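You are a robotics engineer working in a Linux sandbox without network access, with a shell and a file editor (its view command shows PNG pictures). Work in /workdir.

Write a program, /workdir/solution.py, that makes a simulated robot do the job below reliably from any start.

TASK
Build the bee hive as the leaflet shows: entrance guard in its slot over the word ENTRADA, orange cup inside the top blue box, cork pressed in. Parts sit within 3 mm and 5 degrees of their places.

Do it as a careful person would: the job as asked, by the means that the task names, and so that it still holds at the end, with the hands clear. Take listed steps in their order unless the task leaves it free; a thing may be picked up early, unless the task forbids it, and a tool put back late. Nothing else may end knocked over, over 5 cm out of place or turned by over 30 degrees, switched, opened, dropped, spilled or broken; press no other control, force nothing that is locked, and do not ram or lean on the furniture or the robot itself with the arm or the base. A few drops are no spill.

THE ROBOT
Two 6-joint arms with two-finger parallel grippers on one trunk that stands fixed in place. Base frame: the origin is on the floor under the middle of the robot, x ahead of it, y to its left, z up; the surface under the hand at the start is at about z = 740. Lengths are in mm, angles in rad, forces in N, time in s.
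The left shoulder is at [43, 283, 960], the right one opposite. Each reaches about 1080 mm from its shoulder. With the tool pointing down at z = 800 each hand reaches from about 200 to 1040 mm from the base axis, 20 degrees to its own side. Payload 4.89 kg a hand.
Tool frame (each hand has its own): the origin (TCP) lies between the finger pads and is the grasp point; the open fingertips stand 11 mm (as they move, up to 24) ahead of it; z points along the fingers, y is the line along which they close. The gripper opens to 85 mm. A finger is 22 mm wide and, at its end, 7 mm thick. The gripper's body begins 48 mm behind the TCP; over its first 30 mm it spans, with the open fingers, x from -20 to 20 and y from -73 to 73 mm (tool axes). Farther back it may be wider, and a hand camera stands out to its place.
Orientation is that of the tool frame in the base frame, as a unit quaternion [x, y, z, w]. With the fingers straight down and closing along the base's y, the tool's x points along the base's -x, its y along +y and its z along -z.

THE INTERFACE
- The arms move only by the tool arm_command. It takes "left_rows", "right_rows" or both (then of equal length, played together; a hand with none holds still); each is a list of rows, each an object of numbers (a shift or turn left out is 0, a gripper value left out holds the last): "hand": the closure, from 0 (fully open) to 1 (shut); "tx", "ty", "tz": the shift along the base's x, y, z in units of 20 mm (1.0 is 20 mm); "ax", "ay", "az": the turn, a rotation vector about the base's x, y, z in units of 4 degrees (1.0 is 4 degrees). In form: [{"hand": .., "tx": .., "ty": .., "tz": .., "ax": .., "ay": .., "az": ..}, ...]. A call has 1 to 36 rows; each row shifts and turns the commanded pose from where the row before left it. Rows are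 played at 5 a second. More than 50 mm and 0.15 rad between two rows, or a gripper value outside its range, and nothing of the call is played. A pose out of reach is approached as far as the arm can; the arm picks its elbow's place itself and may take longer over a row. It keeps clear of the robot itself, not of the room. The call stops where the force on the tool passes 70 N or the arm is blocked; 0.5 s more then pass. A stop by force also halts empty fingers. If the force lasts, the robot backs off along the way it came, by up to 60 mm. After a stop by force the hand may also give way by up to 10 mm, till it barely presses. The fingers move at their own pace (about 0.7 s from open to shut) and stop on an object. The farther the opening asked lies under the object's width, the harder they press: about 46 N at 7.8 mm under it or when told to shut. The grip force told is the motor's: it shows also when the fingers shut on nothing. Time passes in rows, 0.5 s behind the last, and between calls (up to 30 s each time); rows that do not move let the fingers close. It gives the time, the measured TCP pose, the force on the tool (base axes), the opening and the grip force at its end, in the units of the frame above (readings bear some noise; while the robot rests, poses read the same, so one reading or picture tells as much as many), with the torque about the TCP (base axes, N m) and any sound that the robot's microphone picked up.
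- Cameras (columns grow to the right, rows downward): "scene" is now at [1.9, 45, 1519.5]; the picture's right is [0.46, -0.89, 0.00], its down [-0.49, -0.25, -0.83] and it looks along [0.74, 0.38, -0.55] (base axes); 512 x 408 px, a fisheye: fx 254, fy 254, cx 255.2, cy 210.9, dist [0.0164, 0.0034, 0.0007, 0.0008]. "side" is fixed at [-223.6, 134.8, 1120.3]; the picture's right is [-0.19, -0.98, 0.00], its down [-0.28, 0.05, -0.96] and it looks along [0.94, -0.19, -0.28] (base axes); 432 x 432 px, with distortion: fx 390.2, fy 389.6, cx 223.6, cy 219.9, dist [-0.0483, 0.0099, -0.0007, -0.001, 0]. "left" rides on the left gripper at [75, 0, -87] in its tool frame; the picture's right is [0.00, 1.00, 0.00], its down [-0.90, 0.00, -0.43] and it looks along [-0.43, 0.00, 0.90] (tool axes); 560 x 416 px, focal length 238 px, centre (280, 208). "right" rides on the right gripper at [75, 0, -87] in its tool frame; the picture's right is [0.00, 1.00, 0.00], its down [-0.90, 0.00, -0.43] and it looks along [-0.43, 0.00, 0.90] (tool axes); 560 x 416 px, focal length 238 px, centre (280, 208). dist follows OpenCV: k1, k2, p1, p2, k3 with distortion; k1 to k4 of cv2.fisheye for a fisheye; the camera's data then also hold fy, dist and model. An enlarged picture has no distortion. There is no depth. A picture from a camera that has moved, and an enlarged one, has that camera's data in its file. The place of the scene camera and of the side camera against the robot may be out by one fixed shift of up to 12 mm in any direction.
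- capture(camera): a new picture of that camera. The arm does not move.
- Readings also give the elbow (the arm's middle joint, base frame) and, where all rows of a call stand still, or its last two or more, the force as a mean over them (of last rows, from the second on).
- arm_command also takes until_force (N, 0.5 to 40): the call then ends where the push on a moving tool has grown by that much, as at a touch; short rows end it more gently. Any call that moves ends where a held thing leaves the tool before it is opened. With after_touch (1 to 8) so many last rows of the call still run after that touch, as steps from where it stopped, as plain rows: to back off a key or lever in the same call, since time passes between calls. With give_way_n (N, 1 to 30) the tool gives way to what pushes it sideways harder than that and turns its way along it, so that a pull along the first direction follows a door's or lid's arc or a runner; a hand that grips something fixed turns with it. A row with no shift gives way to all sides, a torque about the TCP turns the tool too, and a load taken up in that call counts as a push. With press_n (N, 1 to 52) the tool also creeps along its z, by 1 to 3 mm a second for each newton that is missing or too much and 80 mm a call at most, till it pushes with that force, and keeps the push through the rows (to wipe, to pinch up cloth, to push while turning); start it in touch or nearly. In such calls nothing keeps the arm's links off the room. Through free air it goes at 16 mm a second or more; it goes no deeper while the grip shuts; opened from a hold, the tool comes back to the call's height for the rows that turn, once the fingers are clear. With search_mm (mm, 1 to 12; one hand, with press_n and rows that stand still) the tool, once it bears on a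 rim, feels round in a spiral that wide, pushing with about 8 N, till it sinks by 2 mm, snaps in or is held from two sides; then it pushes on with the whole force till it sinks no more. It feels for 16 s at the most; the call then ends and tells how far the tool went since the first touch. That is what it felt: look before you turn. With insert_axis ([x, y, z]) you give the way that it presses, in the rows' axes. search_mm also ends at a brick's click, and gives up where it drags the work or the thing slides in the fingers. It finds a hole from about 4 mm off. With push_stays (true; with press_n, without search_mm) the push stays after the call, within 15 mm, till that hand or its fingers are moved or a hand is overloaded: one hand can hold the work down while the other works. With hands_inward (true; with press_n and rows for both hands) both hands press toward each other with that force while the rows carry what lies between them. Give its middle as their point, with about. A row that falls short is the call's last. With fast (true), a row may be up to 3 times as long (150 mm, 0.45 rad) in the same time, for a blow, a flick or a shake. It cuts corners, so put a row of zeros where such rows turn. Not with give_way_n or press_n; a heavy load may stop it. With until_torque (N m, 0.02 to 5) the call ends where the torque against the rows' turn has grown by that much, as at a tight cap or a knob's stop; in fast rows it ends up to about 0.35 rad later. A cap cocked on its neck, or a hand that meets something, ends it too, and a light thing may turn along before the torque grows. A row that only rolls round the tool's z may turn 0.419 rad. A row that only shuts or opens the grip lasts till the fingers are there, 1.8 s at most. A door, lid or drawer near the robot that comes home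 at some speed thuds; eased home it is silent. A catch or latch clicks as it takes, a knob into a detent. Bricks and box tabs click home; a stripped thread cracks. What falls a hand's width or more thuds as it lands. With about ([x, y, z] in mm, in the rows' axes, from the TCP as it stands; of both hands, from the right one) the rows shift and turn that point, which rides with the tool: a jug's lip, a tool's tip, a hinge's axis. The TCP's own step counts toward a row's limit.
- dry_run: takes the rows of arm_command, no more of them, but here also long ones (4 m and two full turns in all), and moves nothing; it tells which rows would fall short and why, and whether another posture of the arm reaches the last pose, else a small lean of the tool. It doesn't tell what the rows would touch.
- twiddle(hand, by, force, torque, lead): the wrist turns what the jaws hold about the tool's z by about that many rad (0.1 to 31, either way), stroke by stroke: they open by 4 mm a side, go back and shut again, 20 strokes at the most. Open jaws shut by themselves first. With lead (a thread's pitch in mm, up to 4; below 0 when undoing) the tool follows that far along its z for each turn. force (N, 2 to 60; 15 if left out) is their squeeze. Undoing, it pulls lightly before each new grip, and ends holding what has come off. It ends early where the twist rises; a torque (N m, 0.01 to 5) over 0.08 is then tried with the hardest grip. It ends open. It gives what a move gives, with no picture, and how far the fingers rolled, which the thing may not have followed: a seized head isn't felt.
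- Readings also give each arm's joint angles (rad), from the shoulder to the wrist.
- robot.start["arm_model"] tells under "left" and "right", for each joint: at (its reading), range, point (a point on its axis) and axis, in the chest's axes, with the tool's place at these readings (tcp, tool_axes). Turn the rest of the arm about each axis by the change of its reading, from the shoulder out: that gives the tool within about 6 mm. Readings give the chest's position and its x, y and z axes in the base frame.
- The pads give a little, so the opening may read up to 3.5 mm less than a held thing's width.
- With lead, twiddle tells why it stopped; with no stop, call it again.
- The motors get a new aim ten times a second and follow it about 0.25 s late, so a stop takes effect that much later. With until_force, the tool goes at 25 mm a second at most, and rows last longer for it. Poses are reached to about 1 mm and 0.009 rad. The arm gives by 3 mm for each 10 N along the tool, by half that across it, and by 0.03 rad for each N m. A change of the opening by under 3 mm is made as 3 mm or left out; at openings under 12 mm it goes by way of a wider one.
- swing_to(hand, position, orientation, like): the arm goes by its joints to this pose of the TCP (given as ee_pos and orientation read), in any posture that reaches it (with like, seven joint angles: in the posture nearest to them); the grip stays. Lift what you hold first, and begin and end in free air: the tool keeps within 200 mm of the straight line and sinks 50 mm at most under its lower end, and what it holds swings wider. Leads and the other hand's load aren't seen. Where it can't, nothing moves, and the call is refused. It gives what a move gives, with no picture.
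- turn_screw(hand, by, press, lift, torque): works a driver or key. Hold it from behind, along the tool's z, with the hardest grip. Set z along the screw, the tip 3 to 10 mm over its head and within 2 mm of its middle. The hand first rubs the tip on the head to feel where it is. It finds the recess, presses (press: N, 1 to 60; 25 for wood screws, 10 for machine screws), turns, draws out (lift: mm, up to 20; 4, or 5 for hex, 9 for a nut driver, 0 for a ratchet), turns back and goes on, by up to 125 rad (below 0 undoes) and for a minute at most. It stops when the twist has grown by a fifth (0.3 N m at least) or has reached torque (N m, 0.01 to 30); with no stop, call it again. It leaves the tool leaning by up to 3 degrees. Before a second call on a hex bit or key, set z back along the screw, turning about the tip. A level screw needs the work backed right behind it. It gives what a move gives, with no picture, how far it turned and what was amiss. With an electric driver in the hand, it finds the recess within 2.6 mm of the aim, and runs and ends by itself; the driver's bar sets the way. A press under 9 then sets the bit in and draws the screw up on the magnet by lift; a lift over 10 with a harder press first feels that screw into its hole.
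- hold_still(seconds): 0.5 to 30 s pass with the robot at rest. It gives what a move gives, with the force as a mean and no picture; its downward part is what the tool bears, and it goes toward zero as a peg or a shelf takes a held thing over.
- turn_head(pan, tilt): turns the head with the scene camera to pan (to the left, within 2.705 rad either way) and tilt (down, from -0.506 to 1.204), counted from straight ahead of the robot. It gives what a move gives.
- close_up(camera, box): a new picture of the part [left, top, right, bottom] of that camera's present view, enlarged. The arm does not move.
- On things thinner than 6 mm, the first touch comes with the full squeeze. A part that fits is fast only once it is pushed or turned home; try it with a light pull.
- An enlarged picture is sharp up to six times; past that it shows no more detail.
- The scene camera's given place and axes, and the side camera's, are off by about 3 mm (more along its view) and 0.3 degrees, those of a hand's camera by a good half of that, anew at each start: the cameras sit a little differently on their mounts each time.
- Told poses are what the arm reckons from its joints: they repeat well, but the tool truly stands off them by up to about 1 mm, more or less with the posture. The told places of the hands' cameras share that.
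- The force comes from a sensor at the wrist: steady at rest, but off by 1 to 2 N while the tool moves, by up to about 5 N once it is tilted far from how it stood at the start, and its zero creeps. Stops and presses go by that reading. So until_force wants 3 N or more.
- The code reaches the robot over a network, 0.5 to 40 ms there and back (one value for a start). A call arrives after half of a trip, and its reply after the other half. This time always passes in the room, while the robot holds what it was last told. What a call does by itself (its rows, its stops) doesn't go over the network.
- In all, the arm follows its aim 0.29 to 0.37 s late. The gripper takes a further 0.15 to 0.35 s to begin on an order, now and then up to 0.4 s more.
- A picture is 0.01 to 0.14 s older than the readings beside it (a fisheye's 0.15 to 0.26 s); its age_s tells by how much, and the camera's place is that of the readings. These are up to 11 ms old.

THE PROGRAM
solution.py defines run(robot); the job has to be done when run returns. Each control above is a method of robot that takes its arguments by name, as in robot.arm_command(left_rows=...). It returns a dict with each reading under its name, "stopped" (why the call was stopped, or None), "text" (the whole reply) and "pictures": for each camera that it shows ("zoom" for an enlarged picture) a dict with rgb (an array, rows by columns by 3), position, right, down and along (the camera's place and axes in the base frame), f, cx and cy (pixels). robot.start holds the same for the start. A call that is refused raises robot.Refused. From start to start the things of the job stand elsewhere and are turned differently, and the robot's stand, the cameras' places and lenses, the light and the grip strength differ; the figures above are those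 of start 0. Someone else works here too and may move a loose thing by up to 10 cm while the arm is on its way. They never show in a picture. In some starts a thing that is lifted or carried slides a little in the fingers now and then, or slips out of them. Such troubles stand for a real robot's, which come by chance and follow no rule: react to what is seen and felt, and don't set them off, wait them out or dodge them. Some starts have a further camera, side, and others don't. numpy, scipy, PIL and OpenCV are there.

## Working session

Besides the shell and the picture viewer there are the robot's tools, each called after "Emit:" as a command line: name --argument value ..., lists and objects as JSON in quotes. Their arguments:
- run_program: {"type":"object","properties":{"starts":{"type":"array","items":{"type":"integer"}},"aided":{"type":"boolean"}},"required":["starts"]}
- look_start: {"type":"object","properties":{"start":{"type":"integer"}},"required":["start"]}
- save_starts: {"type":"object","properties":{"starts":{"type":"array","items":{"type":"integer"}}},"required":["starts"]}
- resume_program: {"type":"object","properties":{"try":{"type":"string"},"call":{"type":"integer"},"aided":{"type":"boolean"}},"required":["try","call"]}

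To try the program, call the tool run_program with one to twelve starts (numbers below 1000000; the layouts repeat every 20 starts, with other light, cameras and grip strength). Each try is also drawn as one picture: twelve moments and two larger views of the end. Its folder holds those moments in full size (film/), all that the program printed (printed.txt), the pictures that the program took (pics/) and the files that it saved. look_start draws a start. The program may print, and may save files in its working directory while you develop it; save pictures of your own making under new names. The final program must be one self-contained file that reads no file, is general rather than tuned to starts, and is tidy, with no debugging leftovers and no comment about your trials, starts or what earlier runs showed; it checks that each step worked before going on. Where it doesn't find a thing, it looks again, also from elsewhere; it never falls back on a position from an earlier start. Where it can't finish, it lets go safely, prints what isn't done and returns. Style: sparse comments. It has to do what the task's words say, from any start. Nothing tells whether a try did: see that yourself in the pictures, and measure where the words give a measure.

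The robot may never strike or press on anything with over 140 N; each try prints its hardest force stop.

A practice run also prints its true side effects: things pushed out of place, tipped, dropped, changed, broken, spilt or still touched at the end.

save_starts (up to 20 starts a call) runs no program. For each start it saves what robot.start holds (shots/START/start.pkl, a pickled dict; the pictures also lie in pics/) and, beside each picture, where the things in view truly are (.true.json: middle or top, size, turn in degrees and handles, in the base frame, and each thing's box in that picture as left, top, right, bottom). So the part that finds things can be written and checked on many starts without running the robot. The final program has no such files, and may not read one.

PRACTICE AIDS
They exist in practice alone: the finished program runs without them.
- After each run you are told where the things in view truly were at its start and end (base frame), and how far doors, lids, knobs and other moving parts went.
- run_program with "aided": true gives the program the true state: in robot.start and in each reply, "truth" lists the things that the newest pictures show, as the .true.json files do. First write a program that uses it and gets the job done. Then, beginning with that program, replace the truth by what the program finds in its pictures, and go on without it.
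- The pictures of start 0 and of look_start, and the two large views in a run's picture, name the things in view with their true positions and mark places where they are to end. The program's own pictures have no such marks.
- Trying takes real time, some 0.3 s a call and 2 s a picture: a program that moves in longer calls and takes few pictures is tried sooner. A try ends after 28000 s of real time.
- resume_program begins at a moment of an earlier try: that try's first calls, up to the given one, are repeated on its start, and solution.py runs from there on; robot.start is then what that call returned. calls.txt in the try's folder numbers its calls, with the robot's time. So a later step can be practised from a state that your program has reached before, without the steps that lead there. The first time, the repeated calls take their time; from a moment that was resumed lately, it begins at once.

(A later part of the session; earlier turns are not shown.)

```bash
cd /workdir && cat src/00_head.py src/10_shapes.py
```

```text
"""Builds the bee hive of the leaflet.

Parts are located by fitting edge models to camera pictures. A small planner picks a
hand, a grasp and a path that keep clear of everything seen. Every part is measured
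again in the hand before it is set down, and once more in its place afterwards.
"""
import itertools
import math

import cv2
import numpy as np
from scipy.optimize import least_squares
from scipy.spatial.transform import Rotation

X, Y, Z = np.eye(3)
HANDS = ("left", "right")


# ---------------------------------------------------------------- rigid motions

def frame(position=(0, 0, 0), rotation=None):
    pose = np.eye(4)
    pose[:3, 3] = position
    if rotation is not None:
        pose[:3, :3] = rotation
    return pose


def spin(vector):
    return cv2.Rodrigues(np.asarray(vector, float))[0]


def turn(axis, degrees):
    return frame(rotation=spin(axis * math.radians(degrees)))


def turn_vector(rotation):
    return Rotation.from_matrix(rotation).as_rotvec()


def inverse(pose):
    return frame(-pose[:3, :3].T @ pose[:3, 3], pose[:3, :3].T)


def carry(pose, points):
    return np.asarray(points, float) @ pose[:3, :3].T + pose[:3, 3]


def shifted(pose, shift):
    return frame(pose[:3, 3] + shift, pose[:3, :3])


def unit(vector):
    return vector / np.maximum(np.linalg.norm(vector, axis=-1, keepdims=True), 1e-9)


def heading(vector):
    return math.degrees(math.atan2(vector[1], vector[0]))


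def angle_between(a, b):
    return math.degrees(math.acos(np.clip(unit(a) @ unit(b), -1, 1)))


def difference(a, b):
    """Distance in mm and angle in degrees between two poses."""
    cosine = (np.trace(a[:3, :3].T @ b[:3, :3]) - 1) / 2
    return float(np.linalg.norm(a[:3, 3] - b[:3, 3])), math.degrees(math.acos(np.clip(cosine, -1, 1)))


def between(a, b, share):
    rotation = spin(turn_vector(b[:3, :3] @ a[:3, :3].T) * share) @ a[:3, :3]
    return frame(a[:3, 3] + share * (b[:3, 3] - a[:3, 3]), rotation)


# ---------------------------------------------------------------- part models
# A part's frame lies at the middle of its underside, z up, its front towards -y.

OUTER, INNER, SPIGOT = 62.0, 45.0, 7.0
LEVEL = np.eye(4)


class Shape:
    """Edges to see a thing by, solids to hide and to collide, and its ways of resting."""

    def __init__(self, name, spacing, height):
        self.name, self.spacing, self.height = name, spacing, height
        self.points, self.tangents, self.tags = np.zeros((0, 3)), np.zeros((0, 3)), np.zeros(0, "U6")
        self.solids, self.skin = [], np.zeros((0, 3))
        self.rests, self.tumbles = [LEVEL], []
        self.twins = [LEVEL]
        self.lookalikes = [LEVEL]
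        self.round = False

    def add(self, points, tangents, tag):
        self.points = np.vstack([self.points, points])
        self.tangents = np.vstack([self.tangents, np.broadcast_to(tangents, np.shape(points))])
        self.tags = np.append(self.tags, [tag] * len(points))

    def line(self, a, b, tag="edge", spacing=None):
        a, b = np.array(a, float), np.array(b, float)
        count = max(1, round(np.linalg.norm(b - a) / (spacing or self.spacing)) - 1)
        self.add(np.linspace(a, b, count + 2)[1:-1], unit(b - a), tag)

    def loop(self, corners, tag="edge", spacing=None):
        for a, b in zip(corners, corners[1:] + corners[:1]):
            self.line(a, b, tag, spacing)

    def rectangle(self, xs, ys, z, tag="edge"):
        self.loop([(xs[0], ys[0], z), (xs[1], ys[0], z), (xs[1], ys[1], z), (xs[0], ys[1], z)], tag)

    def posts(self, xs, ys, zs, tag="edge"):
        for x, y in itertools.product(xs, ys):
            self.line((x, y, zs[0]), (x, y, zs[1]), tag)

    def ring(self, radius, z, tag="edge", axes=LEVEL, count=32):
        a = np.arange(count) * 2 * np.pi / count
        self.add(carry(axes, np.c_[radius * np.cos(a), radius * np.sin(a), np.full(count, z)]),
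                 np.c_[-np.sin(a), np.cos(a), np.zeros(count)] @ axes[:3, :3].T, tag)

    def block(self, xs, ys, zs, axes=LEVEL):
        ends = np.array([xs, ys, zs], float)
        self.solids.append((axes @ frame(ends.mean(1)), np.abs(ends[:, 1] - ends[:, 0]) / 2, False))

    def drum(self, radius, zs, axes=LEVEL):
        half = np.array([radius, radius, (zs[1] - zs[0]) / 2])
        self.solids.append((axes @ frame(Z * sum(zs) / 2), half, True))

    def paint(self, xs, ys, zs, axes=LEVEL):
        self.skin = np.vstack([self.skin, carry(axes, list(itertools.product(xs, ys, zs)))])

    def paint_round(self, radius, zs, count=12):
        for a in np.arange(count) * 2 * np.pi / count:
            self.paint([radius * math.cos(a)], [radius * math.sin(a)], zs)

    @property
    def middle(self):
        return Z * self.height / 2

    @property
    def radius(self):
        return float(np.linalg.norm(self.points - self.middle, axis=1).max())

    @property
    def small(self):
        return self.radius < 40

    def lowest(self, pose):
        corners = np.array(list(itertools.product((-1, 1), repeat=3)))
        blocks = [carry(axes, corners * half) for axes, half, is_round in self.solids if not is_round]
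        return carry(pose, np.vstack([self.points, *blocks]))[:, 2].min()

    def outline(self, eye):
        """Edge points, their tangents and tags, with the sides of round solids as seen from eye."""
        points, tangents = [self.points], [self.tangents]
        for axes, half, is_round in self.solids:
            if is_round:
                e = carry(inverse(axes), eye)
                spread = math.acos(min(1, half[0] / max(math.hypot(e[0], e[1]), 1e-6)))
                for a in math.atan2(e[1], e[0]) + np.array([-spread, spread]):
                    foot = np.array([half[0] * math.cos(a), half[0] * math.sin(a), 0])
                    points.append(carry(axes, foot + np.outer(np.linspace(-0.7, 0.7, 5), half[2] * Z)))
                    tangents.append(np.tile(axes[:3, 2], (5, 1)))
        points = np.vstack(points)
        return points, np.vstack(tangents), np.append(self.tags, ["edge"] * (len(points) - len(self.tags)))


def add_walls(shape, foot):
    top, outer, inner = shape.height, (-OUTER, OUTER), (-INNER, INNER)
    shape.rectangle(outer, outer, top)
    shape.rectangle(inner, inner, top)
    shape.posts(outer, outer, (foot, top))
    for side in (-1, 1):
        shape.block(outer, (side * INNER, side * OUTER), (foot, top))
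        shape.block((side * INNER, side * OUTER), outer, (foot, top))
    for quarter in range(4):
        shape.paint(np.linspace(-53, 35, 6), [53.5], [top], turn(Z, 90 * quarter))


def base_shape():
    shape = Shape("base", 8, 31)
    add_walls(shape, 22)
    shape.rectangle((-44.8, 44.8), (-44.8, 44.8), 22)
    shape.loop([(-61.6, -62, 22), (-61.6, -96.8, 22), (61.6, -96.8, 22), (61.6, -62, 22)])
    shape.rectangle((-61.8, 61.8), (-97, 61.8), 0, "weak")
    shape.posts((-61.8, 61.8), (-97,), (0, 22))
    shape.block((-61.6, 61.6), (-96.8, 61.6), (0, 22))
    shape.paint(np.linspace(-52, 52, 5), [-70], [22])
    shape.paint([-52, 52], [-88], [22])
    shape.lookalikes = [turn(Z, 90 * k) for k in range(4)]
    return shape


def box_shape(name, height, floor, hole):
    shape = Shape(name, 8, height)
    add_walls(shape, SPIGOT)
    shape.rectangle((-OUTER, OUTER), (-OUTER, OUTER), SPIGOT, "weak")
    shape.rectangle((-44.6, 44.6), (-44.6, 44.6), floor, "weak")
    shape.rectangle((-43, 43), (-43, 43), 0, "weak")
    shape.ring(hole, floor, count=20)
    shape.block((-44, 44), (-44, 44), (0, floor))
    for x, y in itertools.product((-1, 1), (-1, 1)):
        shape.line((x * INNER, y * INNER, height), (x * OUTER, y * INNER, height), "seam", 3)
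    for quarter in range(4):
        shape.paint(np.linspace(-45, 45, 3), [OUTER], [15, height - 8], turn(Z, 90 * quarter))
        shape.paint(np.linspace(-53, 35, 4), [53.5], [SPIGOT], turn(Z, 90 * quarter))
    shape.twins = [LEVEL, turn(Z, 180)]
    shape.lookalikes = [LEVEL, turn(Z, 90)]
    return with_tumbles(shape, 90)


def resting(shape, rotation):
    """The pose in which a shape, so turned, lies on z = 0 with its middle over the origin."""
    pose = rotation @ frame(-shape.middle)
    return shifted(pose, -Z * shape.lowest(pose))


def with_tumbles(shape, period):
    """Adds the ways in which a fallen part may lean; its looks repeat after period degrees."""
    for tilt in range(0, 181, 15):
        count = max(1, round(period / 15 * math.sin(math.radians(tilt))))
        shape.tumbles += [resting(shape, turn(X, tilt) @ turn(Z, period * k / count)) for k in range(count)]
    return shape


def yellow_shape():
    shape = box_shape("yellow box", 52, 9, 32)
    wall, back, front, top = -OUTER, -OUTER - 5.2, -OUTER - 8, 37
    for k in (-1, 1):
        shape.loop([(k * 25, wall, top), (k * 25, front, top), (k * 14, front, top), (k * 14, back, top),
                    (k * 21, back, top), (k * 21, wall, top)], "rail", 2.5)
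        shape.line((k * 25, front, 9), (k * 25, front, top), "rail", 4)
        shape.line((k * 14, front, 12), (k * 14, front, top), "rail", 4)
        shape.block((k * 25, k * 21), (front, wall), (9, top))
        shape.block((k * 25, k * 14), (front, back), (9, top))
    shape.line((-25, front, 9), (25, front, 9), "rail", 5)
    shape.ring(4.9, 0, "rail", frame((0, wall, 29)) @ turn(X, 90), 8)
    shape.block((-25, 25), (front, wall), (9, 12))
    shape.twins = [LEVEL]
    shape.lookalikes = [turn(Z, 90 * k) for k in range(4)]
    return shape


def blue_shape():
    shape = box_shape("blue box", 42, 12, 19)
    for k in (-1, 1):
        shape.rectangle((k * 28, k * 36), (-28, 28), 12)
    return shape


def lid_shape():
    shape = Shape("lid", 8, 40)
    plate = (-63.7, 63.7)
    shape.rectangle(plate, plate, 23)
    shape.rectangle(plate, plate, 7.6, "weak")
    shape.block(plate, plate, (7.6, 23))
    shape.block((-44, 44), (-44, 44), (0, 7.6))
    shape.ring(7.9, 23, count=28)
    for k in (-1, 1):
        cleat = (k * 36.4, k * 51.5), (-53.3, 53.3)
        shape.rectangle(*cleat, 39.9)
        shape.rectangle(*cleat, 23, "weak")
        shape.block(*cleat, (23, 39.9))
        shape.paint([k * 44], np.linspace(-44, 44, 5), [39.9])
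        shape.paint([k * 20], np.linspace(-50, 50, 5), [23])
        shape.paint([k * 55], np.linspace(-50, 50, 5), [7.6])
        shape.paint([k * 63.7], np.linspace(-50, 50, 3), [15])
        shape.paint(np.linspace(-50, 50, 3), [k * 63.7], [15])
    shape.rectangle((-44, 44), (-44, 44), 0.5, "weak")
    shape.twins = [LEVEL, turn(Z, 180)]
    return with_tumbles(shape, 180)


def round_rests(shape, radius):
    shape.round = True
    shape.rests = [LEVEL, frame(Z * radius) @ turn(X, 90) @ frame(-shape.middle),
                   frame(Z * shape.height) @ turn(X, 180)]
    shape.twins = [turn(Z, 15 * k) for k in range(24)]
    with_tumbles(shape, 1)


def cup_shape():
    shape = Shape("cup", 3, 26)
    shape.ring(18, 26)
    shape.ring(14.9, 26)
    shape.ring(18, 0.3, "weak")
    shape.drum(18, (0.3, 26))
    shape.paint_round(16.5, [26])
    shape.paint_round(18, [7, 19])
    shape.paint_round(10, [0.3], 6)
    round_rests(shape, 18)
    return shape


def cork_shape():
    shape = Shape("cork", 3, 28)
    shape.ring(11.1, 27.9, "weak")
    shape.ring(11.95, 26.8)
    shape.ring(11.95, 9.7, "weak")
    shape.ring(7.7, 0.8, "weak", count=20)
    shape.drum(11.95, (9.7, 26.8))
    shape.drum(11.1, (20, 27.9))
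    shape.drum(7.7, (0.8, 9.7))
    shape.paint_round(7, [27.9], 8)
    shape.paint_round(12, [17], 10)
    shape.paint_round(4, [0.8], 4)
    round_rests(shape, 12)
    return shape


def guard_shape():
    shape = Shape("guard", 3, 44)
    for y in (-2, 2):
        shape.loop([(-20, y, 44), (20, y, 44), (20, y, 2.4), (17.6, y, 0), (-17.6, y, 0), (-20, y, 2.4)])
        shape.paint([-14, -5, 5, 14], [y], [6, 17, 28, 38])
    for k in (-1, 1):
        for y in (-2, 2):
            shape.line((k * 20, y, 2.4), (k * 17.6, y, 0), spacing=0.9)
        shape.line((k * 20, -2, 44), (k * 20, 2, 44), spacing=1.3)
    shape.paint([-14, -5, 5, 14], [0], [44])
    shape.block((-20, 20), (-2, 2), (2.4, 44))
    shape.block((-17.6, 17.6), (-2, 2), (0, 44))
    spout = frame((0, -2, 18)) @ turn(X, 90)
    shape.ring(5.5, 16, axes=spout, count=16)
    shape.drum(5.5, (0, 16), spout)
    # It leans on its spout and one edge of the plate, or lies on its back.
    tilts = [turn(X, 38), turn(X, -90), turn(X, 128), turn(X, 42.2) @ turn(Y, 90), turn(X, 42.2) @ turn(Y, -90)]
    shape.rests = [resting(shape, tilt) for tilt in tilts]
    shape.tumbles = shape.rests + [resting(shape, turn(X, tilt) @ turn(Y, 90 * k)) for tilt in (-55, -25, 5) for k in range(4)]
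    return shape


def block_shape():
    shape = Shape("parts block", 7, 17)
    shape.rectangle((-35, 35), (-55, 55), 17)
    shape.rectangle((-35, 35), (-55, 55), 0, "weak")
    shape.rectangle((-21, 21), (26, 30), 17)
    shape.ring(8.6, 17, axes=frame((0, -28, 0)), count=12)
    shape.block((-35, 35), (-55, 55), (0, 17))
    shape.paint([-25, 0, 25], [-46, -8, 12, 44], [17])
    shape.lookalikes = [LEVEL, turn(Z, 180)]
    return shape


def leaflet_shape():
    shape = Shape("leaflet", 16, 265)
    board = frame((0, -96, 0)) @ turn(X, -27.5)
    shape.loop([tuple(carry(board, c)) for c in ((-210, 0, 0), (210, 0, 0), (210, 0, 297), (-210, 0, 297))])
    shape.block((-210, 210), (0, 3), (0, 297), board)
    shape.block((-210, 210), (-93, 96), (0, 1.5))
    return shape


BASE, YELLOW, BLUE, LID = base_shape(), yellow_shape(), blue_shape(), lid_shape()
GREEN = box_shape("green box", 52, 9, 24)
CUP, CORK, GUARD = cup_shape(), cork_shape(), guard_shape()
BLOCK, LEAFLET = block_shape(), leaflet_shape()
POST = Shape("unknown thing", 1, 170)
POST.drum(26, (0, 170))


class Solids:
    """The solids of several placed shapes, for tests of sight and of distance."""

    def __init__(self, placed):
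        rows = [(pose @ axes, half, is_round) for shape, pose in placed for axes, half, is_round in shape.solids]
        self.centre = np.array([row[0][:3, 3] for row in rows]).reshape(-1, 3)
        self.axes = np.array([row[0][:3, :3] for row in rows]).reshape(-1, 3, 3)
        self.half = np.array([row[1] for row in rows]).reshape(-1, 3)
        self.is_round = np.array([row[2] for row in rows], bool)

    def cast(self, points, rays, grow):
        """How far along each ray, as a share of it, the first solid begins; 1 where there is none."""
        start = (points - self.centre[:, None]) @ self.axes
        ray = rays @ self.axes
        ray[np.abs(ray) < 1e-9] = 1e-9
        half = self.half[:, None] + grow
        a, b = (-half - start) / ray, (half - start) / ray
        near, far = np.minimum(a, b).max(2), np.maximum(a, b).min(2)
        if self.is_round.any():
            p, d = start[self.is_round, :, :2], ray[self.is_round, :, :2]
            dd, pd = (d * d).sum(2), (p * d).sum(2)
            chord = np.sqrt(np.maximum(pd * pd - dd * ((p * p).sum(2) - half[self.is_round, :, 0] ** 2), 0))
            near[self.is_round] = np.maximum(near[self.is_round], (-pd - chord) / dd)
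            far[self.is_round] = np.minimum(far[self.is_round], (-pd + chord) / dd)
        return np.where((near < far) & (far > 0), near, 1).min(0, initial=1)

    def hide(self, points, eye, grow=-0.15):
        return self.cast(points, eye - points, grow) < 1

    def sink(self, points, level):
        """How far points can sink till they meet a solid or the level."""
        depth = points[:, 2] - level
        return depth * self.cast(points, np.outer(depth, (1e-4, 1e-4, -1)), 0)

    def gaps(self, spheres, limit=60.0):
        """How far each sphere (x, y, z, radius) is from the nearest solid, up to limit."""
        points, radii = spheres[:, :3], spheres[:, 3]
        reach = np.linalg.norm(self.half, axis=1)[:, None] + radii + limit
        squared = (self.centre ** 2).sum(1)[:, None] + (points ** 2).sum(1) - 2 * self.centre @ points.T
        solid, sphere = np.nonzero(squared < reach ** 2)
        local = np.einsum("ni,nij->nj", points[sphere] - self.centre[solid], self.axes[solid])
        out = np.abs(local) - self.half[solid]
        is_round = self.is_round[solid]
        out[is_round, 0] = np.hypot(local[is_round, 0], local[is_round, 1]) - self.half[solid[is_round], 0]
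        out[is_round, 1] = -1e3
        distance = np.linalg.norm(np.maximum(out, 0), axis=1) + np.minimum(out.max(1), 0)
        gaps = np.full(len(spheres), float(limit))
        np.minimum.at(gaps, sphere, distance - radii[sphere])
        return gaps

    def room_for(self, shape, pose):
        """How near a shape comes to these solids; below zero where it would be inside them."""
        cores = [np.r_[axes[:3, 3], half.min()] for axes, half, _ in shape.solids]
        return self.gaps(moved(pose, np.vstack([balls(shape.points, 0), cores]))).min()


def balls(points, radius):
    points = np.reshape(np.array(list(points), float), (-1, 3))
    return np.c_[points, np.full(len(points), float(radius))]


def moved(pose, spheres):
    return np.c_[carry(pose, spheres[:, :3]), spheres[:, 3]]
```

```bash
cd /workdir && cat src/20_vision.py src/40_arm.py
```

```text
# ---------------------------------------------------------------- vision

# Colours against the table's: log red/green and log green/blue, their spread, and
# the span of log brightness.
TINTS = {
    BASE: ((-0.03, 0.11), 0.06, (0.0, 9)),
    YELLOW: ((-0.03, 0.70), 0.17, (-9, 9)),
    GREEN: ((-0.72, 0.0), 0.20, (-9, 9)),
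    BLUE: ((-0.60, -0.60), 0.20, (-9, 9)),
    LID: ((0.46, -0.19), 0.14, (-9, 9)),
    CUP: ((0.24, 0.33), 0.13, (-9, 9)),
    CORK: ((-0.03, 0.115), 0.05, (-0.7, 9)),
    GUARD: ((-0.22, -0.21), 0.10, (-0.2, 9)),
    BLOCK: ((0.01, -0.07), 0.08, (-9, -0.17)),
    LEAFLET: ((-0.23, -0.22), 0.10, (0.0, 9)),
}


def log_colours(rgb):
    level = np.log(cv2.GaussianBlur(rgb.astype(np.float32), (0, 0), 0.9) + 6)
    return np.dstack([level[..., 0] - level[..., 1], level[..., 1] - level[..., 2], level[..., 1]])


def sample(image, pixels):
    pixels = np.asarray(pixels, np.float32)
    return cv2.remap(image, pixels[..., 0], pixels[..., 1], cv2.INTER_LINEAR, borderMode=cv2.BORDER_REPLICATE)


def camera_pose(picture):
    axes = Rotation.from_matrix(np.c_[picture["right"], picture["down"], picture["along"]])
    return frame(picture["position"], axes.as_matrix())


class View:
    """One picture with its camera; spheres are the robot's own pieces that may be in the way."""

    def __init__(self, picture, correction=LEVEL, spheres=np.zeros((0, 4))):
        self.pose = camera_pose(picture) @ correction
        self.f, self.centre = picture["f"], np.array([picture["cx"], picture["cy"]]) - 0.5
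        self.size, self.spheres, self.likenesses = 2 * self.centre + 1, spheres, {}
        if "rgb" in picture:
            self.size = np.array(picture["rgb"].shape[1::-1])
            self.rgb = picture["rgb"]  #D
            self.image = cv2.GaussianBlur(picture["rgb"].astype(np.float32), (0, 0), 0.7)
            self.colours = log_colours(picture["rgb"])
            self.glare = np.clip((self.image[..., :2] - 212) / 28, 0, 1)

    def table_colour(self, middle):
        """The commonest brown round a point of the table."""
        offsets = np.arange(-300, 301, 5.0)
        points = middle + np.dstack([*np.meshgrid(offsets, offsets), np.zeros((len(offsets),) * 2)])
        colours, glare = (sample(image, self.project(points))[self.in_frame(points)] for image in (self.colours, self.glare))
        weights = (colours[:, 2] > 3.8) * (1.05 - glare[:, 0]) * colours[:, 0] * colours[:, 1]
        counts, a, b = np.histogram2d(*colours[:, :2].T, [52, 65], [[0.06, 0.58], [0.05, 0.70]], weights=weights)
        i, j = np.unravel_index(cv2.GaussianBlur(counts, (0, 0), 2).argmax(), counts.shape)
        return np.array([a[i], b[j]]) + 0.005

    def balance(self, brown):
        """Makes all colours relative to the table's."""
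        self.brown = brown  #D
        self.colours -= np.float32([*brown, 0])
        table = np.linalg.norm(self.colours[..., :2], axis=2) < 0.04
        self.colours[..., 2] -= np.median(self.colours[table, 2]) if table.mean() > 0.02 else 4.7
        return self

    @property
    def eye(self):
        return self.pose[:3, 3]

    def project(self, points):
        local = (np.asarray(points, float) - self.eye) @ self.pose[:3, :3]
        return self.f * local[..., :2] / np.maximum(local[..., 2:], 1.0) + self.centre

    def scale(self, point):
        """Pixels to the mm at a point."""
        return self.f / max((point - self.eye) @ self.pose[:3, 2], 1.0)

    def in_frame(self, points, border=3):
        pixels = self.project(points)
        return (pixels > border).all(-1) & (pixels < self.size - 1 - border).all(-1)

    def shows(self, points, others):
        """Which points lie in the picture, not behind other things or the robot."""
        shown = self.in_frame(points) & ~others.hide(points, self.eye, -0.05)
        if len(self.spheres):
            rays, centres = points - self.eye, self.spheres[:, :3] - self.eye
            depth = unit(rays) @ centres.T
            miss = (centres ** 2).sum(1) - depth ** 2
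            ahead = (depth > 0) & (depth < np.linalg.norm(rays, axis=1)[:, None])
            shown &= ~(ahead & (miss < (self.spheres[:, 3] + 0.4) ** 2)).any(1)
        return shown

    def edges(self, shape, pose, others):
        """Model edge points in sight: place, pixel, normal in the picture, tag; and the share in sight."""
        eye = carry(inverse(pose), self.eye)
        points, tangents, tags = shape.outline(eye)
        facing = ~own_solids(shape).hide(points, eye)
        points, tangents, tags = carry(pose, points[facing]), tangents[facing] @ pose[:3, :3].T, tags[facing]
        keep = self.shows(points, others)
        points, pixels = points[keep], self.project(points[keep])
        normals = unit(self.project(points + 0.1 * tangents[keep]) - pixels)[:, ::-1] * [1, -1]
        return points, pixels, normals, tags[keep], float(keep.mean())

    def likeness(self, shape):
        """From 0 to 1: how much each pixel looks like the shape. Shade deepens a paint, glare bleaches it."""
        if shape not in self.likenesses:
            tint, spread, (dark, bright) = TINTS[shape]
            tint, hue, light = np.float32(tint), self.colours[..., :2], self.colours[..., 2]
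            depth = np.clip(hue @ tint / (tint @ tint), 1, 1 if shape in (GUARD, LEAFLET, BLOCK) else 2)
            miss = depth[..., None] * tint - hue
            miss -= np.clip(miss, 0, self.glare * np.float32([0.3, 0.1 + 0.3 * tint[1].clip(0)]))
            lit = np.clip(np.minimum(light - dark, bright - light) / 0.15 + 0.5, 0, 1)
            self.likenesses[shape] = np.exp(-(miss ** 2).sum(2) / (spread * depth) ** 2 / 2) * lit
        return self.likenesses[shape]

    def likeness_at(self, shape, points):
        return float(sample(self.likeness(shape), self.project(points)[None]).mean())

    def profiles(self, pixels, normals, reach):
        """Colours across edges at half-pixel steps, averaged along them."""
        steps = np.arange(-reach - 1, reach + 1.01, 0.5)
        across = pixels[:, None] + steps[:, None] * normals[:, None]
        along = (normals[:, ::-1] * [1, -1])[:, None]
        return steps, sum(sample(self.image, across + k * along) for k in (-1.5, -0.5, 0.5, 1.5)) / 4

    def steps_near(self, pixels, normals, reach):
        """Offsets and weights of the strongest colour steps across each edge point."""
        steps, profile = self.profiles(pixels, normals, reach)
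        slope = np.linalg.norm(profile[:, 2:] - profile[:, :-2], axis=2)
        a, b, c = slope[:, :-2], slope[:, 1:-1], slope[:, 2:]
        offsets = steps[2:-2] + 0.25 * (a - c) / np.minimum(a - 2 * b + c, -1e-6)
        weights = np.where((b >= a) & (b > c), np.clip((b - 2.0) / 4, 0, 1) * b ** 0.3 / 2, 0)
        best = np.argsort(-weights, axis=1)[:, :4]
        return np.take_along_axis(offsets, best, 1), np.take_along_axis(weights, best, 1)


def own_solids(shape, cache={}):
    if shape not in cache:
        cache[shape] = Solids([(shape, LEVEL)])
    return cache[shape]


def lit_skin(shape, pose, eye):
    """Points of a shape's surface that face both the eye and the sky."""
    solids, up = own_solids(shape), pose[2, :3]
    skin = shape.skin[solids.gaps(balls(shape.skin - up, 0), 1) < -0.3]
    return skin[~solids.hide(skin, carry(inverse(pose), eye)) & ~solids.hide(skin, 1000 * up, -1.5)]


class Fit:
    """A pose and how well a picture bears it out."""

    def __init__(self, view, shape, pose, others):
        self.shape, self.pose, self.expected, self.favour = shape, pose, False, 1.0
        _, pixels, normals, tags, self.in_sight = view.edges(shape, pose, others)
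        self.edge = self.colour = self.evidence = self.rails = 0.0
        if len(pixels) < 8:
            self.in_sight = 0.0
            return
        tolerance = max(1.0, 0.35 * view.scale(pose[:3, 3]))
        offsets, weights = view.steps_near(pixels, normals, 2 * tolerance + 1)
        support = np.minimum(weights * 1.5, 1) * np.exp(-(offsets / tolerance) ** 4 / 2)
        hit = support.max(1)
        self.rails = float((hit[tags == "rail"] - 0.5).sum())
        seam = tags == "seam"
        if seam.any():
            steps, profile = view.profiles(pixels[seam], normals[seam], 2 + tolerance)
            shade = np.log(profile.sum(2) + 10)
            dip = np.minimum(shade[:, 0], shade[:, -1]) - shade[:, np.abs(steps) <= tolerance].min(1)
            hit[seam] = np.clip(dip / 0.05, 0, 1)
        crowd = np.exp(-((pixels[:, None] - pixels) ** 2).sum(2) / 4).sum(1)
        weight = np.where(tags == "weak", 0.4, 1.0) / crowd
        self.edge = float(np.average(hit, weights=np.where(seam, 1e-6, weight)))
        self.evidence = float(((hit - 0.6) * weight).sum()) * 1.25
        skin = carry(pose, lit_skin(shape, pose, view.eye))
        skin = skin[view.shows(skin, others)]
        if len(skin):
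            self.colour = view.likeness_at(shape, skin)
        if shape in (GUARD, CORK):
            middle, a = carry(pose, shape.middle), np.arange(24) * np.pi / 12
            halo = middle + 1.25 * shape.radius * np.c_[np.cos(a), np.sin(a)] @ view.pose[:3, :2].T
            self.colour *= 1 - view.likeness_at(shape, halo)

    @property
    def good(self):
        return self.in_sight > 0.25 and self.edge > 0.55 and (self.colour > 0.3 or self.expected and self.crisp)

    @property
    def sure(self):
        return self.good and self.edge + 0.15 * self.colour > 0.76

    @property
    def crisp(self):
        """The edges alone leave no doubt, whatever the shade does to the colour."""
        return self.in_sight > 0.25 and self.edge > 0.82

    @property
    def certain(self):
        return self.good and self.edge > 0.85 and self.in_sight > 0.5

    @property
    def merit(self):
        if not self.good:
            return self.edge + self.colour - 100
        return (self.evidence + 5) * (1.15 if self.expected else self.favour * min(1.0, 0.4 + self.colour))


def refine(view, shape, pose, others, slack, reach, axes=np.eye(3)):
    """Pulls a pose onto the picture's edges within reach mm.

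    slack is how far it may be off in mm and degrees along and about the three axes.
    """
    prior = np.diag(1 / np.r_[slack[:3], np.radians(slack[3:])] ** 2)
    total = np.zeros(6)
    scale = view.scale(carry(pose, shape.middle))
    finest = max(0.8, 0.25 * scale)
    widths = np.maximum(np.array([0.55, 0.3, 0.12, 0]) * min(reach * scale, 60), finest)
    for width, next_width in zip(widths, [*widths[1:], finest]):
        points, pixels, normals, tags, _ = view.edges(shape, pose, others)
        if len(points) < 8:
            break
        middle = carry(pose, shape.middle)
        offsets, weights = view.steps_near(pixels, normals, 2 * width + 1)
        weights *= np.select([tags == "seam", tags == "weak"], [0, 0.4], 1)[:, None]
        local = (points - view.eye) @ view.pose[:3, :3]
        pull = np.c_[normals, -(normals * local[:, :2]).sum(1) / local[:, 2]] * view.f / local[:, 2:]
        pull = pull @ view.pose[:3, :3].T
        jacobian = np.c_[pull @ axes, np.cross(points - middle, pull) @ axes]
        step = np.zeros(6)
        for sigma in np.geomspace(width, next_width, 5):
            trust = weights * np.exp(-((offsets - (jacobian @ step)[:, None]) / sigma) ** 2 / 2)
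            mass = trust.sum(1) + 1e-9
            weighted = jacobian.T * mass / (mass + 0.25) / (sigma ** 2 + finest ** 2)
            step = np.linalg.solve(weighted @ jacobian + prior,
                                   weighted @ ((trust * offsets).sum(1) / mass) - prior @ total)
        total += step
        pose = frame(middle + axes @ step[:3], spin(axes @ step[3:])) @ frame(-middle) @ pose
    return Fit(view, shape, pose, others)


FREE_SLACK = np.array([8, 8, 8, 6, 6, 8])


def flat_slack(rise=0.5):
    return np.array([15, 15, rise, 0.1, 0.1, 15])


def best_reading(view, fit, others):
    """Of the turns of a part that look nearly the same, the one that the picture speaks for."""
    fits = [fit] + [Fit(view, fit.shape, fit.pose @ other, others) for other in fit.shape.lookalikes[1:]]
    return max(fits, key=lambda f: f.merit + 1.5 * (f is fit))


def match_near(view, shape, spot, others, span, rise=0.5, fallen=False):
    """Searches all turns and ways of resting within span mm of a spot on a level surface."""
    cell = max(1.0, shape.radius / (18 if fallen else 32))
    middle = spot + shape.middle
    zoom = min(1.0, 1 / (cell * view.scale(middle)))
    pitch = max(1, round(1.5 * cell * zoom * view.scale(middle)))
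    far = math.ceil(span * view.scale(middle) * zoom / pitch)
    half = int(1.7 * shape.radius * view.scale(middle) * zoom) + far * pitch + 4
    corner = view.project(middle) - half / zoom
    grid = np.dstack(np.meshgrid(*[np.arange(2 * half + 1)] * 2)) / zoom + corner
    blur = max(0.3, 0.45 / zoom)
    chip = sample(cv2.GaussianBlur(view.image, (0, 0), blur), grid)
    tint = sample(cv2.GaussianBlur(view.likeness(shape), (0, 0), blur), grid)
    gx, gy = (cv2.Sobel(chip, cv2.CV_32F, *order) / 8 for order in ((1, 0), (0, 1)))
    strength = np.sqrt((gx * gx + gy * gy).sum(2))
    response = []
    for a in np.arange(12) * np.pi / 12:
        across = np.linalg.norm(gx * math.cos(a) + gy * math.sin(a), axis=2)
        across = np.float32((across / (strength + 1e-3)) ** 4 * across / (across + 9))
        response.append(cv2.GaussianBlur(cv2.dilate(across, np.ones((pitch + 1 - pitch % 2,) * 2)), (0, 0), 0.7))
    response = np.array(response)
    shifts = np.array(list(itertools.product(range(-far, far + 1), repeat=2))) * pitch

    def cells(pixels):
        index = np.clip(np.rint((pixels - corner) * zoom).astype(int)[:, None] + shifts, 0, 2 * half)
        return index[..., 1], index[..., 0]

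    found, nothing = [], Solids([])
    for rest in shape.tumbles if fallen else shape.rests:
        if shape.round:
            yaws = [0] if abs(rest[2, 2]) > 0.99 else range(0, 360, 15)
        elif fallen:
            yaws = range(0, 360, 12)
        else:
            yaws = np.arange(0, 360 // (len(shape.twins) * len(shape.lookalikes)), 12 if shape is GUARD else 4.5)
        for yaw in np.add.outer(yaws, [0, 90, 180, 270] if shape is BASE else [0]).ravel():
            pose = frame(spot) @ turn(Z, yaw) @ rest
            _, pixels, normals, tags, _ = view.edges(shape, pose, nothing)
            skin = lit_skin(shape, pose, view.eye)
            if len(pixels) < 8 or not len(skin):
                continue
            use = (tags != "seam") & (tags != "rail")
            bins = np.rint(np.arctan2(normals[use, 1], normals[use, 0]) * 12 / np.pi).astype(int) % 12
            score = response[(bins[:, None], *cells(pixels[use]))].mean(0)
            score *= 0.3 + tint[cells(view.project(carry(pose, skin)))].mean(0)
            found.append((score.max(), pose, shifts[score.argmax()] / zoom))
    fits = []
    for _, pose, shift in sorted(found, key=lambda f: -f[0])[:30 if fallen else 12 if shape is GUARD else 5]:
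        centre = carry(pose, shape.middle)
        ray = view.pose[:3, :3] @ np.r_[(view.project(centre) + shift - view.centre) / view.f, 1]
        pose = shifted(pose, view.eye + ray * (centre - view.eye)[2] / ray[2] - centre)
        reach = max(2.5 * cell, 3 / view.scale(middle))
        if fallen:
            pose = refine(view, shape, pose, others, 2 * FREE_SLACK, reach).pose
        fits.append(refine(view, shape, pose, others, FREE_SLACK if fallen else flat_slack(rise), reach))
    return max((best_reading(view, fit, others) for fit in fits), key=lambda f: f.merit, default=None)


def search(view, shape, others, level, centre, span, rise=0.5, count=1, fallen=False):
    """Looks for a shape at centre and within span mm of it; if it has fallen, also aslant or on other things."""
    spots = [np.r_[centre[:2], level]] if span < 300 and view.in_frame(centre) else []
    if fallen and spots:
        spots += [np.r_[centre[:2], height] for height in [centre[2] - shape.height / 2] if height > level + 4]
    if span:
        cell = max(3.0, shape.radius / 12)
        offsets = np.arange(-span, span + 1, cell)
        table = np.dstack([*np.meshgrid(centre[0] + offsets, centre[1] + offsets), np.full((len(offsets),) * 2, level)])
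        spots += tinted_spots(view, shape, others, table, cell)[:count + (1 if fallen else 4)]
        if fallen:
            heights = np.float32([400 - others.sink(row + 400 * Z, level) for row in table])
            heights = cv2.dilate(heights, np.ones((1 if shape.small else 13,) * 2))
            tops = tinted_spots(view, shape, others, table + heights[..., None] * Z, cell)
            spots += [spot for spot in tops if spot[2] > level + 4][:count + 1]
    fits = [match_near(view, shape, spot, others, 0.5 * shape.radius + 8, rise, fallen) for spot in spots]
    fits = [fit for fit in fits if fit and fit.good and is_borne(shape, fit.pose, others, level, 4 + 2 * rise + 6 * fallen)]
    if fallen:
        fits = [fit for fit in fits if not shape.small or others.room_for(shape, fit.pose) < 6]
        for fit in fits:
            fit.favour = 0.85
    return sorted(fits, key=lambda f: -f.merit * f.colour)


def is_borne(shape, pose, others, level, slack):
    """Whether a shape would touch the table or another thing, and be inside neither."""
    return abs(min(others.room_for(shape, pose), shape.lowest(pose) - level)) < slack


def tinted_spots(view, shape, others, ground, cell):
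    """Points of a grid over which a picture has a patch of the shape's colour, the strongest first."""
    points = ground + 0.6 * shape.height * Z
    tint = sample(view.likeness(shape), view.project(points)) * view.in_frame(points, 0)
    busy = np.flatnonzero(tint > 0.05)
    for chunk in np.array_split(busy, len(busy) // 3000 + 1):
        tint.flat[chunk[others.hide(points.reshape(-1, 3)[chunk], view.eye, 5.0)]] = 0
    sigma = 0.5 * shape.radius / cell
    blob = cv2.GaussianBlur(tint, (0, 0), sigma)
    least = max(0.05, 0.25 * blob.max())
    if shape.small:
        blob, least = blob - 2.3 * cv2.GaussianBlur(tint, (0, 0), 2.5 * sigma), 0.012
    peaks = np.argwhere((blob >= cv2.dilate(blob, np.ones((2 * round(1.5 * sigma) + 1,) * 2))) & (blob > least))
    return [ground[i, j] for i, j in sorted(peaks, key=lambda p: -blob[tuple(p)])]


def find_leaflet(views, near):
    """The stand of the leaflet near a point of the table: white inside its rim and not outside."""
    rim, along = LEAFLET.points[::2], LEAFLET.tangents[::2]
    inward = rim.mean(0) - rim
    inward = unit(inward - along * (inward * along).sum(1, keepdims=True))
    best = (0.0, near, heading(near) - 90)
    for step, count, turns in ((24, 20, 12), (8, 5, 4), (2.5, 4, 4)):
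        _, centre, middle_yaw = best
        offsets = np.arange(-count, count + 1) * step
        spots = centre + np.array(list(itertools.product(offsets, offsets, [0])))
        whites = [cv2.GaussianBlur(v.likeness(LEAFLET), (0, 0), 0.4 * step * v.scale(near)) for v in views]
        best = (0.0, centre, middle_yaw)
        for yaw in middle_yaw + np.arange(-turns, turns + 1) * step / 4:
            inside, outside = (carry(turn(Z, yaw), rim + k * (0.7 * step + 2) * inward) + spots[:, None] for k in (1, -1))
            score = sum(((sample(white, v.project(inside)) - sample(white, v.project(outside))) * v.in_frame(outside)).mean(1)
                        for v, white in zip(views, whites))
            best = max(best, (score.max(), spots[score.argmax()], yaw), key=lambda b: b[0])
    return frame(best[1]) @ turn(Z, best[2]) if best[0] > 0.25 else None

# ---------------------------------------------------------------- kinematics

class Arm:
    """Closed-form kinematics of one arm, elbow up, in its own six angles."""

    def __init__(self, start, hand):
        model = start["arm_model"][hand]
        point, axis = np.array(model["point"]), np.array(model["axis"])
        self.root = point[0] + start["chest position"]
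        across = unit(axis[1])
        flat = point - np.outer(point @ across, across)
        self.upper, self.fore = np.linalg.norm(flat[3] - flat[1]), np.linalg.norm(flat[4] - flat[3])
        self.offset = (point[6] - point[0]) @ across
        self.fore_offset = (point[4] - point[0]) @ across
        self.wrist = abs((point[6] - point[5]) @ axis[5])
        self.tool = abs((np.array(model["tcp"]) - point[5]) @ axis[6])
        self.roll_limit = model["range"][6][1] - 0.07

    def solve(self, pose):
        """Angles for a tool pose and the reach to spare in mm (below 0: out of reach)."""
        along = pose[:3, 2]
        centre = pose[:3, 3] - self.tool * along - self.root
        swing = math.atan2(centre[1], centre[0]) - math.asin(self.offset / max(math.hypot(*centre[:2]), 250))
        out = np.array([math.cos(swing), math.sin(swing), 0])
        across = np.array([-out[1], out[0], 0])
        pitch = math.atan2(along @ out, -along[2])
        link = out * math.cos(pitch) + Z * math.sin(pitch)
        r, h = (centre - self.wrist * link) @ out, (centre - self.wrist * link)[2]
        span = math.hypot(r, h)
        bend = math.acos(np.clip((span ** 2 - self.upper ** 2 - self.fore ** 2) / (2 * self.upper * self.fore), -1, 1))
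        rise = math.atan2(h, r) + math.atan2(self.fore * math.sin(bend), self.upper + self.fore * math.cos(bend))
        lean = math.asin(np.clip(along @ across, -1, 1))
        roll = math.atan2(pose[:3, 1] @ link, -pose[:3, 0] @ link)
        spare = min(self.upper + self.fore - span, span - 240, 500 * (self.roll_limit - abs(roll)),
                    500 * (1.15 - abs(lean)), 500 * (1.35 - abs(pitch)))
        return np.array([swing, rise, bend, pitch, lean, roll]), spare

    def place(self, angles):
        """Tool pose, and the arm's links as spheres (x, y, z, radius)."""
        swing, rise, bend, pitch, lean, roll = angles
        out = np.array([math.cos(swing), math.sin(swing), 0])
        across = np.array([-out[1], out[0], 0])

        def ray(angle):
            return out * math.cos(angle) + Z * math.sin(angle)

        elbow = self.root + self.upper * ray(rise) + self.fore_offset * across
        first = elbow + self.fore * ray(rise - bend)
        second = first + (self.offset - self.fore_offset) * across
        link = ray(pitch)
        along = ray(pitch - math.pi / 2) * math.cos(lean) + across * math.sin(lean)
        x = -link * math.cos(roll) - np.cross(along, link) * math.sin(roll)
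        third = second + self.wrist * link
        pose = frame(third + self.tool * along, np.c_[x, np.cross(along, x), along])
        beyond = unit(first - second)
        links = np.vstack([np.linspace(elbow, first, 8), np.linspace(first + 20 * beyond, second, 4),
                           np.linspace(second - 20 * link, third, 4)])
        return pose, balls(links, 48)



DOWN = frame(rotation=np.diag([-1.0, 1.0, -1.0]))
OPEN = 85.0
HOUSING = np.vstack([balls(itertools.product([-10, 10], [-22, -7, 7, 22], [-60]), 12),
                     balls(itertools.product([0], [-18, 0, 18], [-73]), 20),
                     balls(itertools.product([0], [-40, -20, 0, 20, 40], [-92]), 20),
                     balls(itertools.product([0], [0], range(-112, -311, -33)), 40),
                     balls([(-42, 0, -102)], 17)])
CAMERA = np.vstack([balls([(80, 0, -99)], 22), balls([(52, 0, -104)], 16)])


def fingertip(opening):
    """How far the fingertips stand ahead of the TCP."""
    return math.sqrt(57.15 ** 2 - (opening / 2 - 4.9) ** 2) - 32.3


def pads(opening):
    half, tip = opening / 2, fingertip(opening)
    return np.vstack([balls(itertools.product([-7.8, -2.6, 2.6, 7.8], [-half - 3.5, half + 3.5], [tip - 3.3]), 3.5),
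                      balls(itertools.product([-4.5, 4.5], [-half - 7, half + 7], tip - np.array([12, 21, 30])), 7)])


def knuckles(opening):
    half, tip = opening / 2, fingertip(opening)
    outer = np.linspace((0, half + 22, tip - 48), (0, 52 + 0.1 * opening, -64 - 0.3 * opening), 4)
    inner = np.linspace((0, half + 9, tip - 43), (0, 14, -58), 4)
    one = np.vstack([balls(outer + k * 4 * X, 11) for k in (-1, 1)] + [balls(inner + k * 11 * X, 8) for k in (-1, 1)]
                    + [balls([(0, half + 12, tip - 42)], 11)])
    return np.vstack([one, one * [1, -1, 1, 1]])
```

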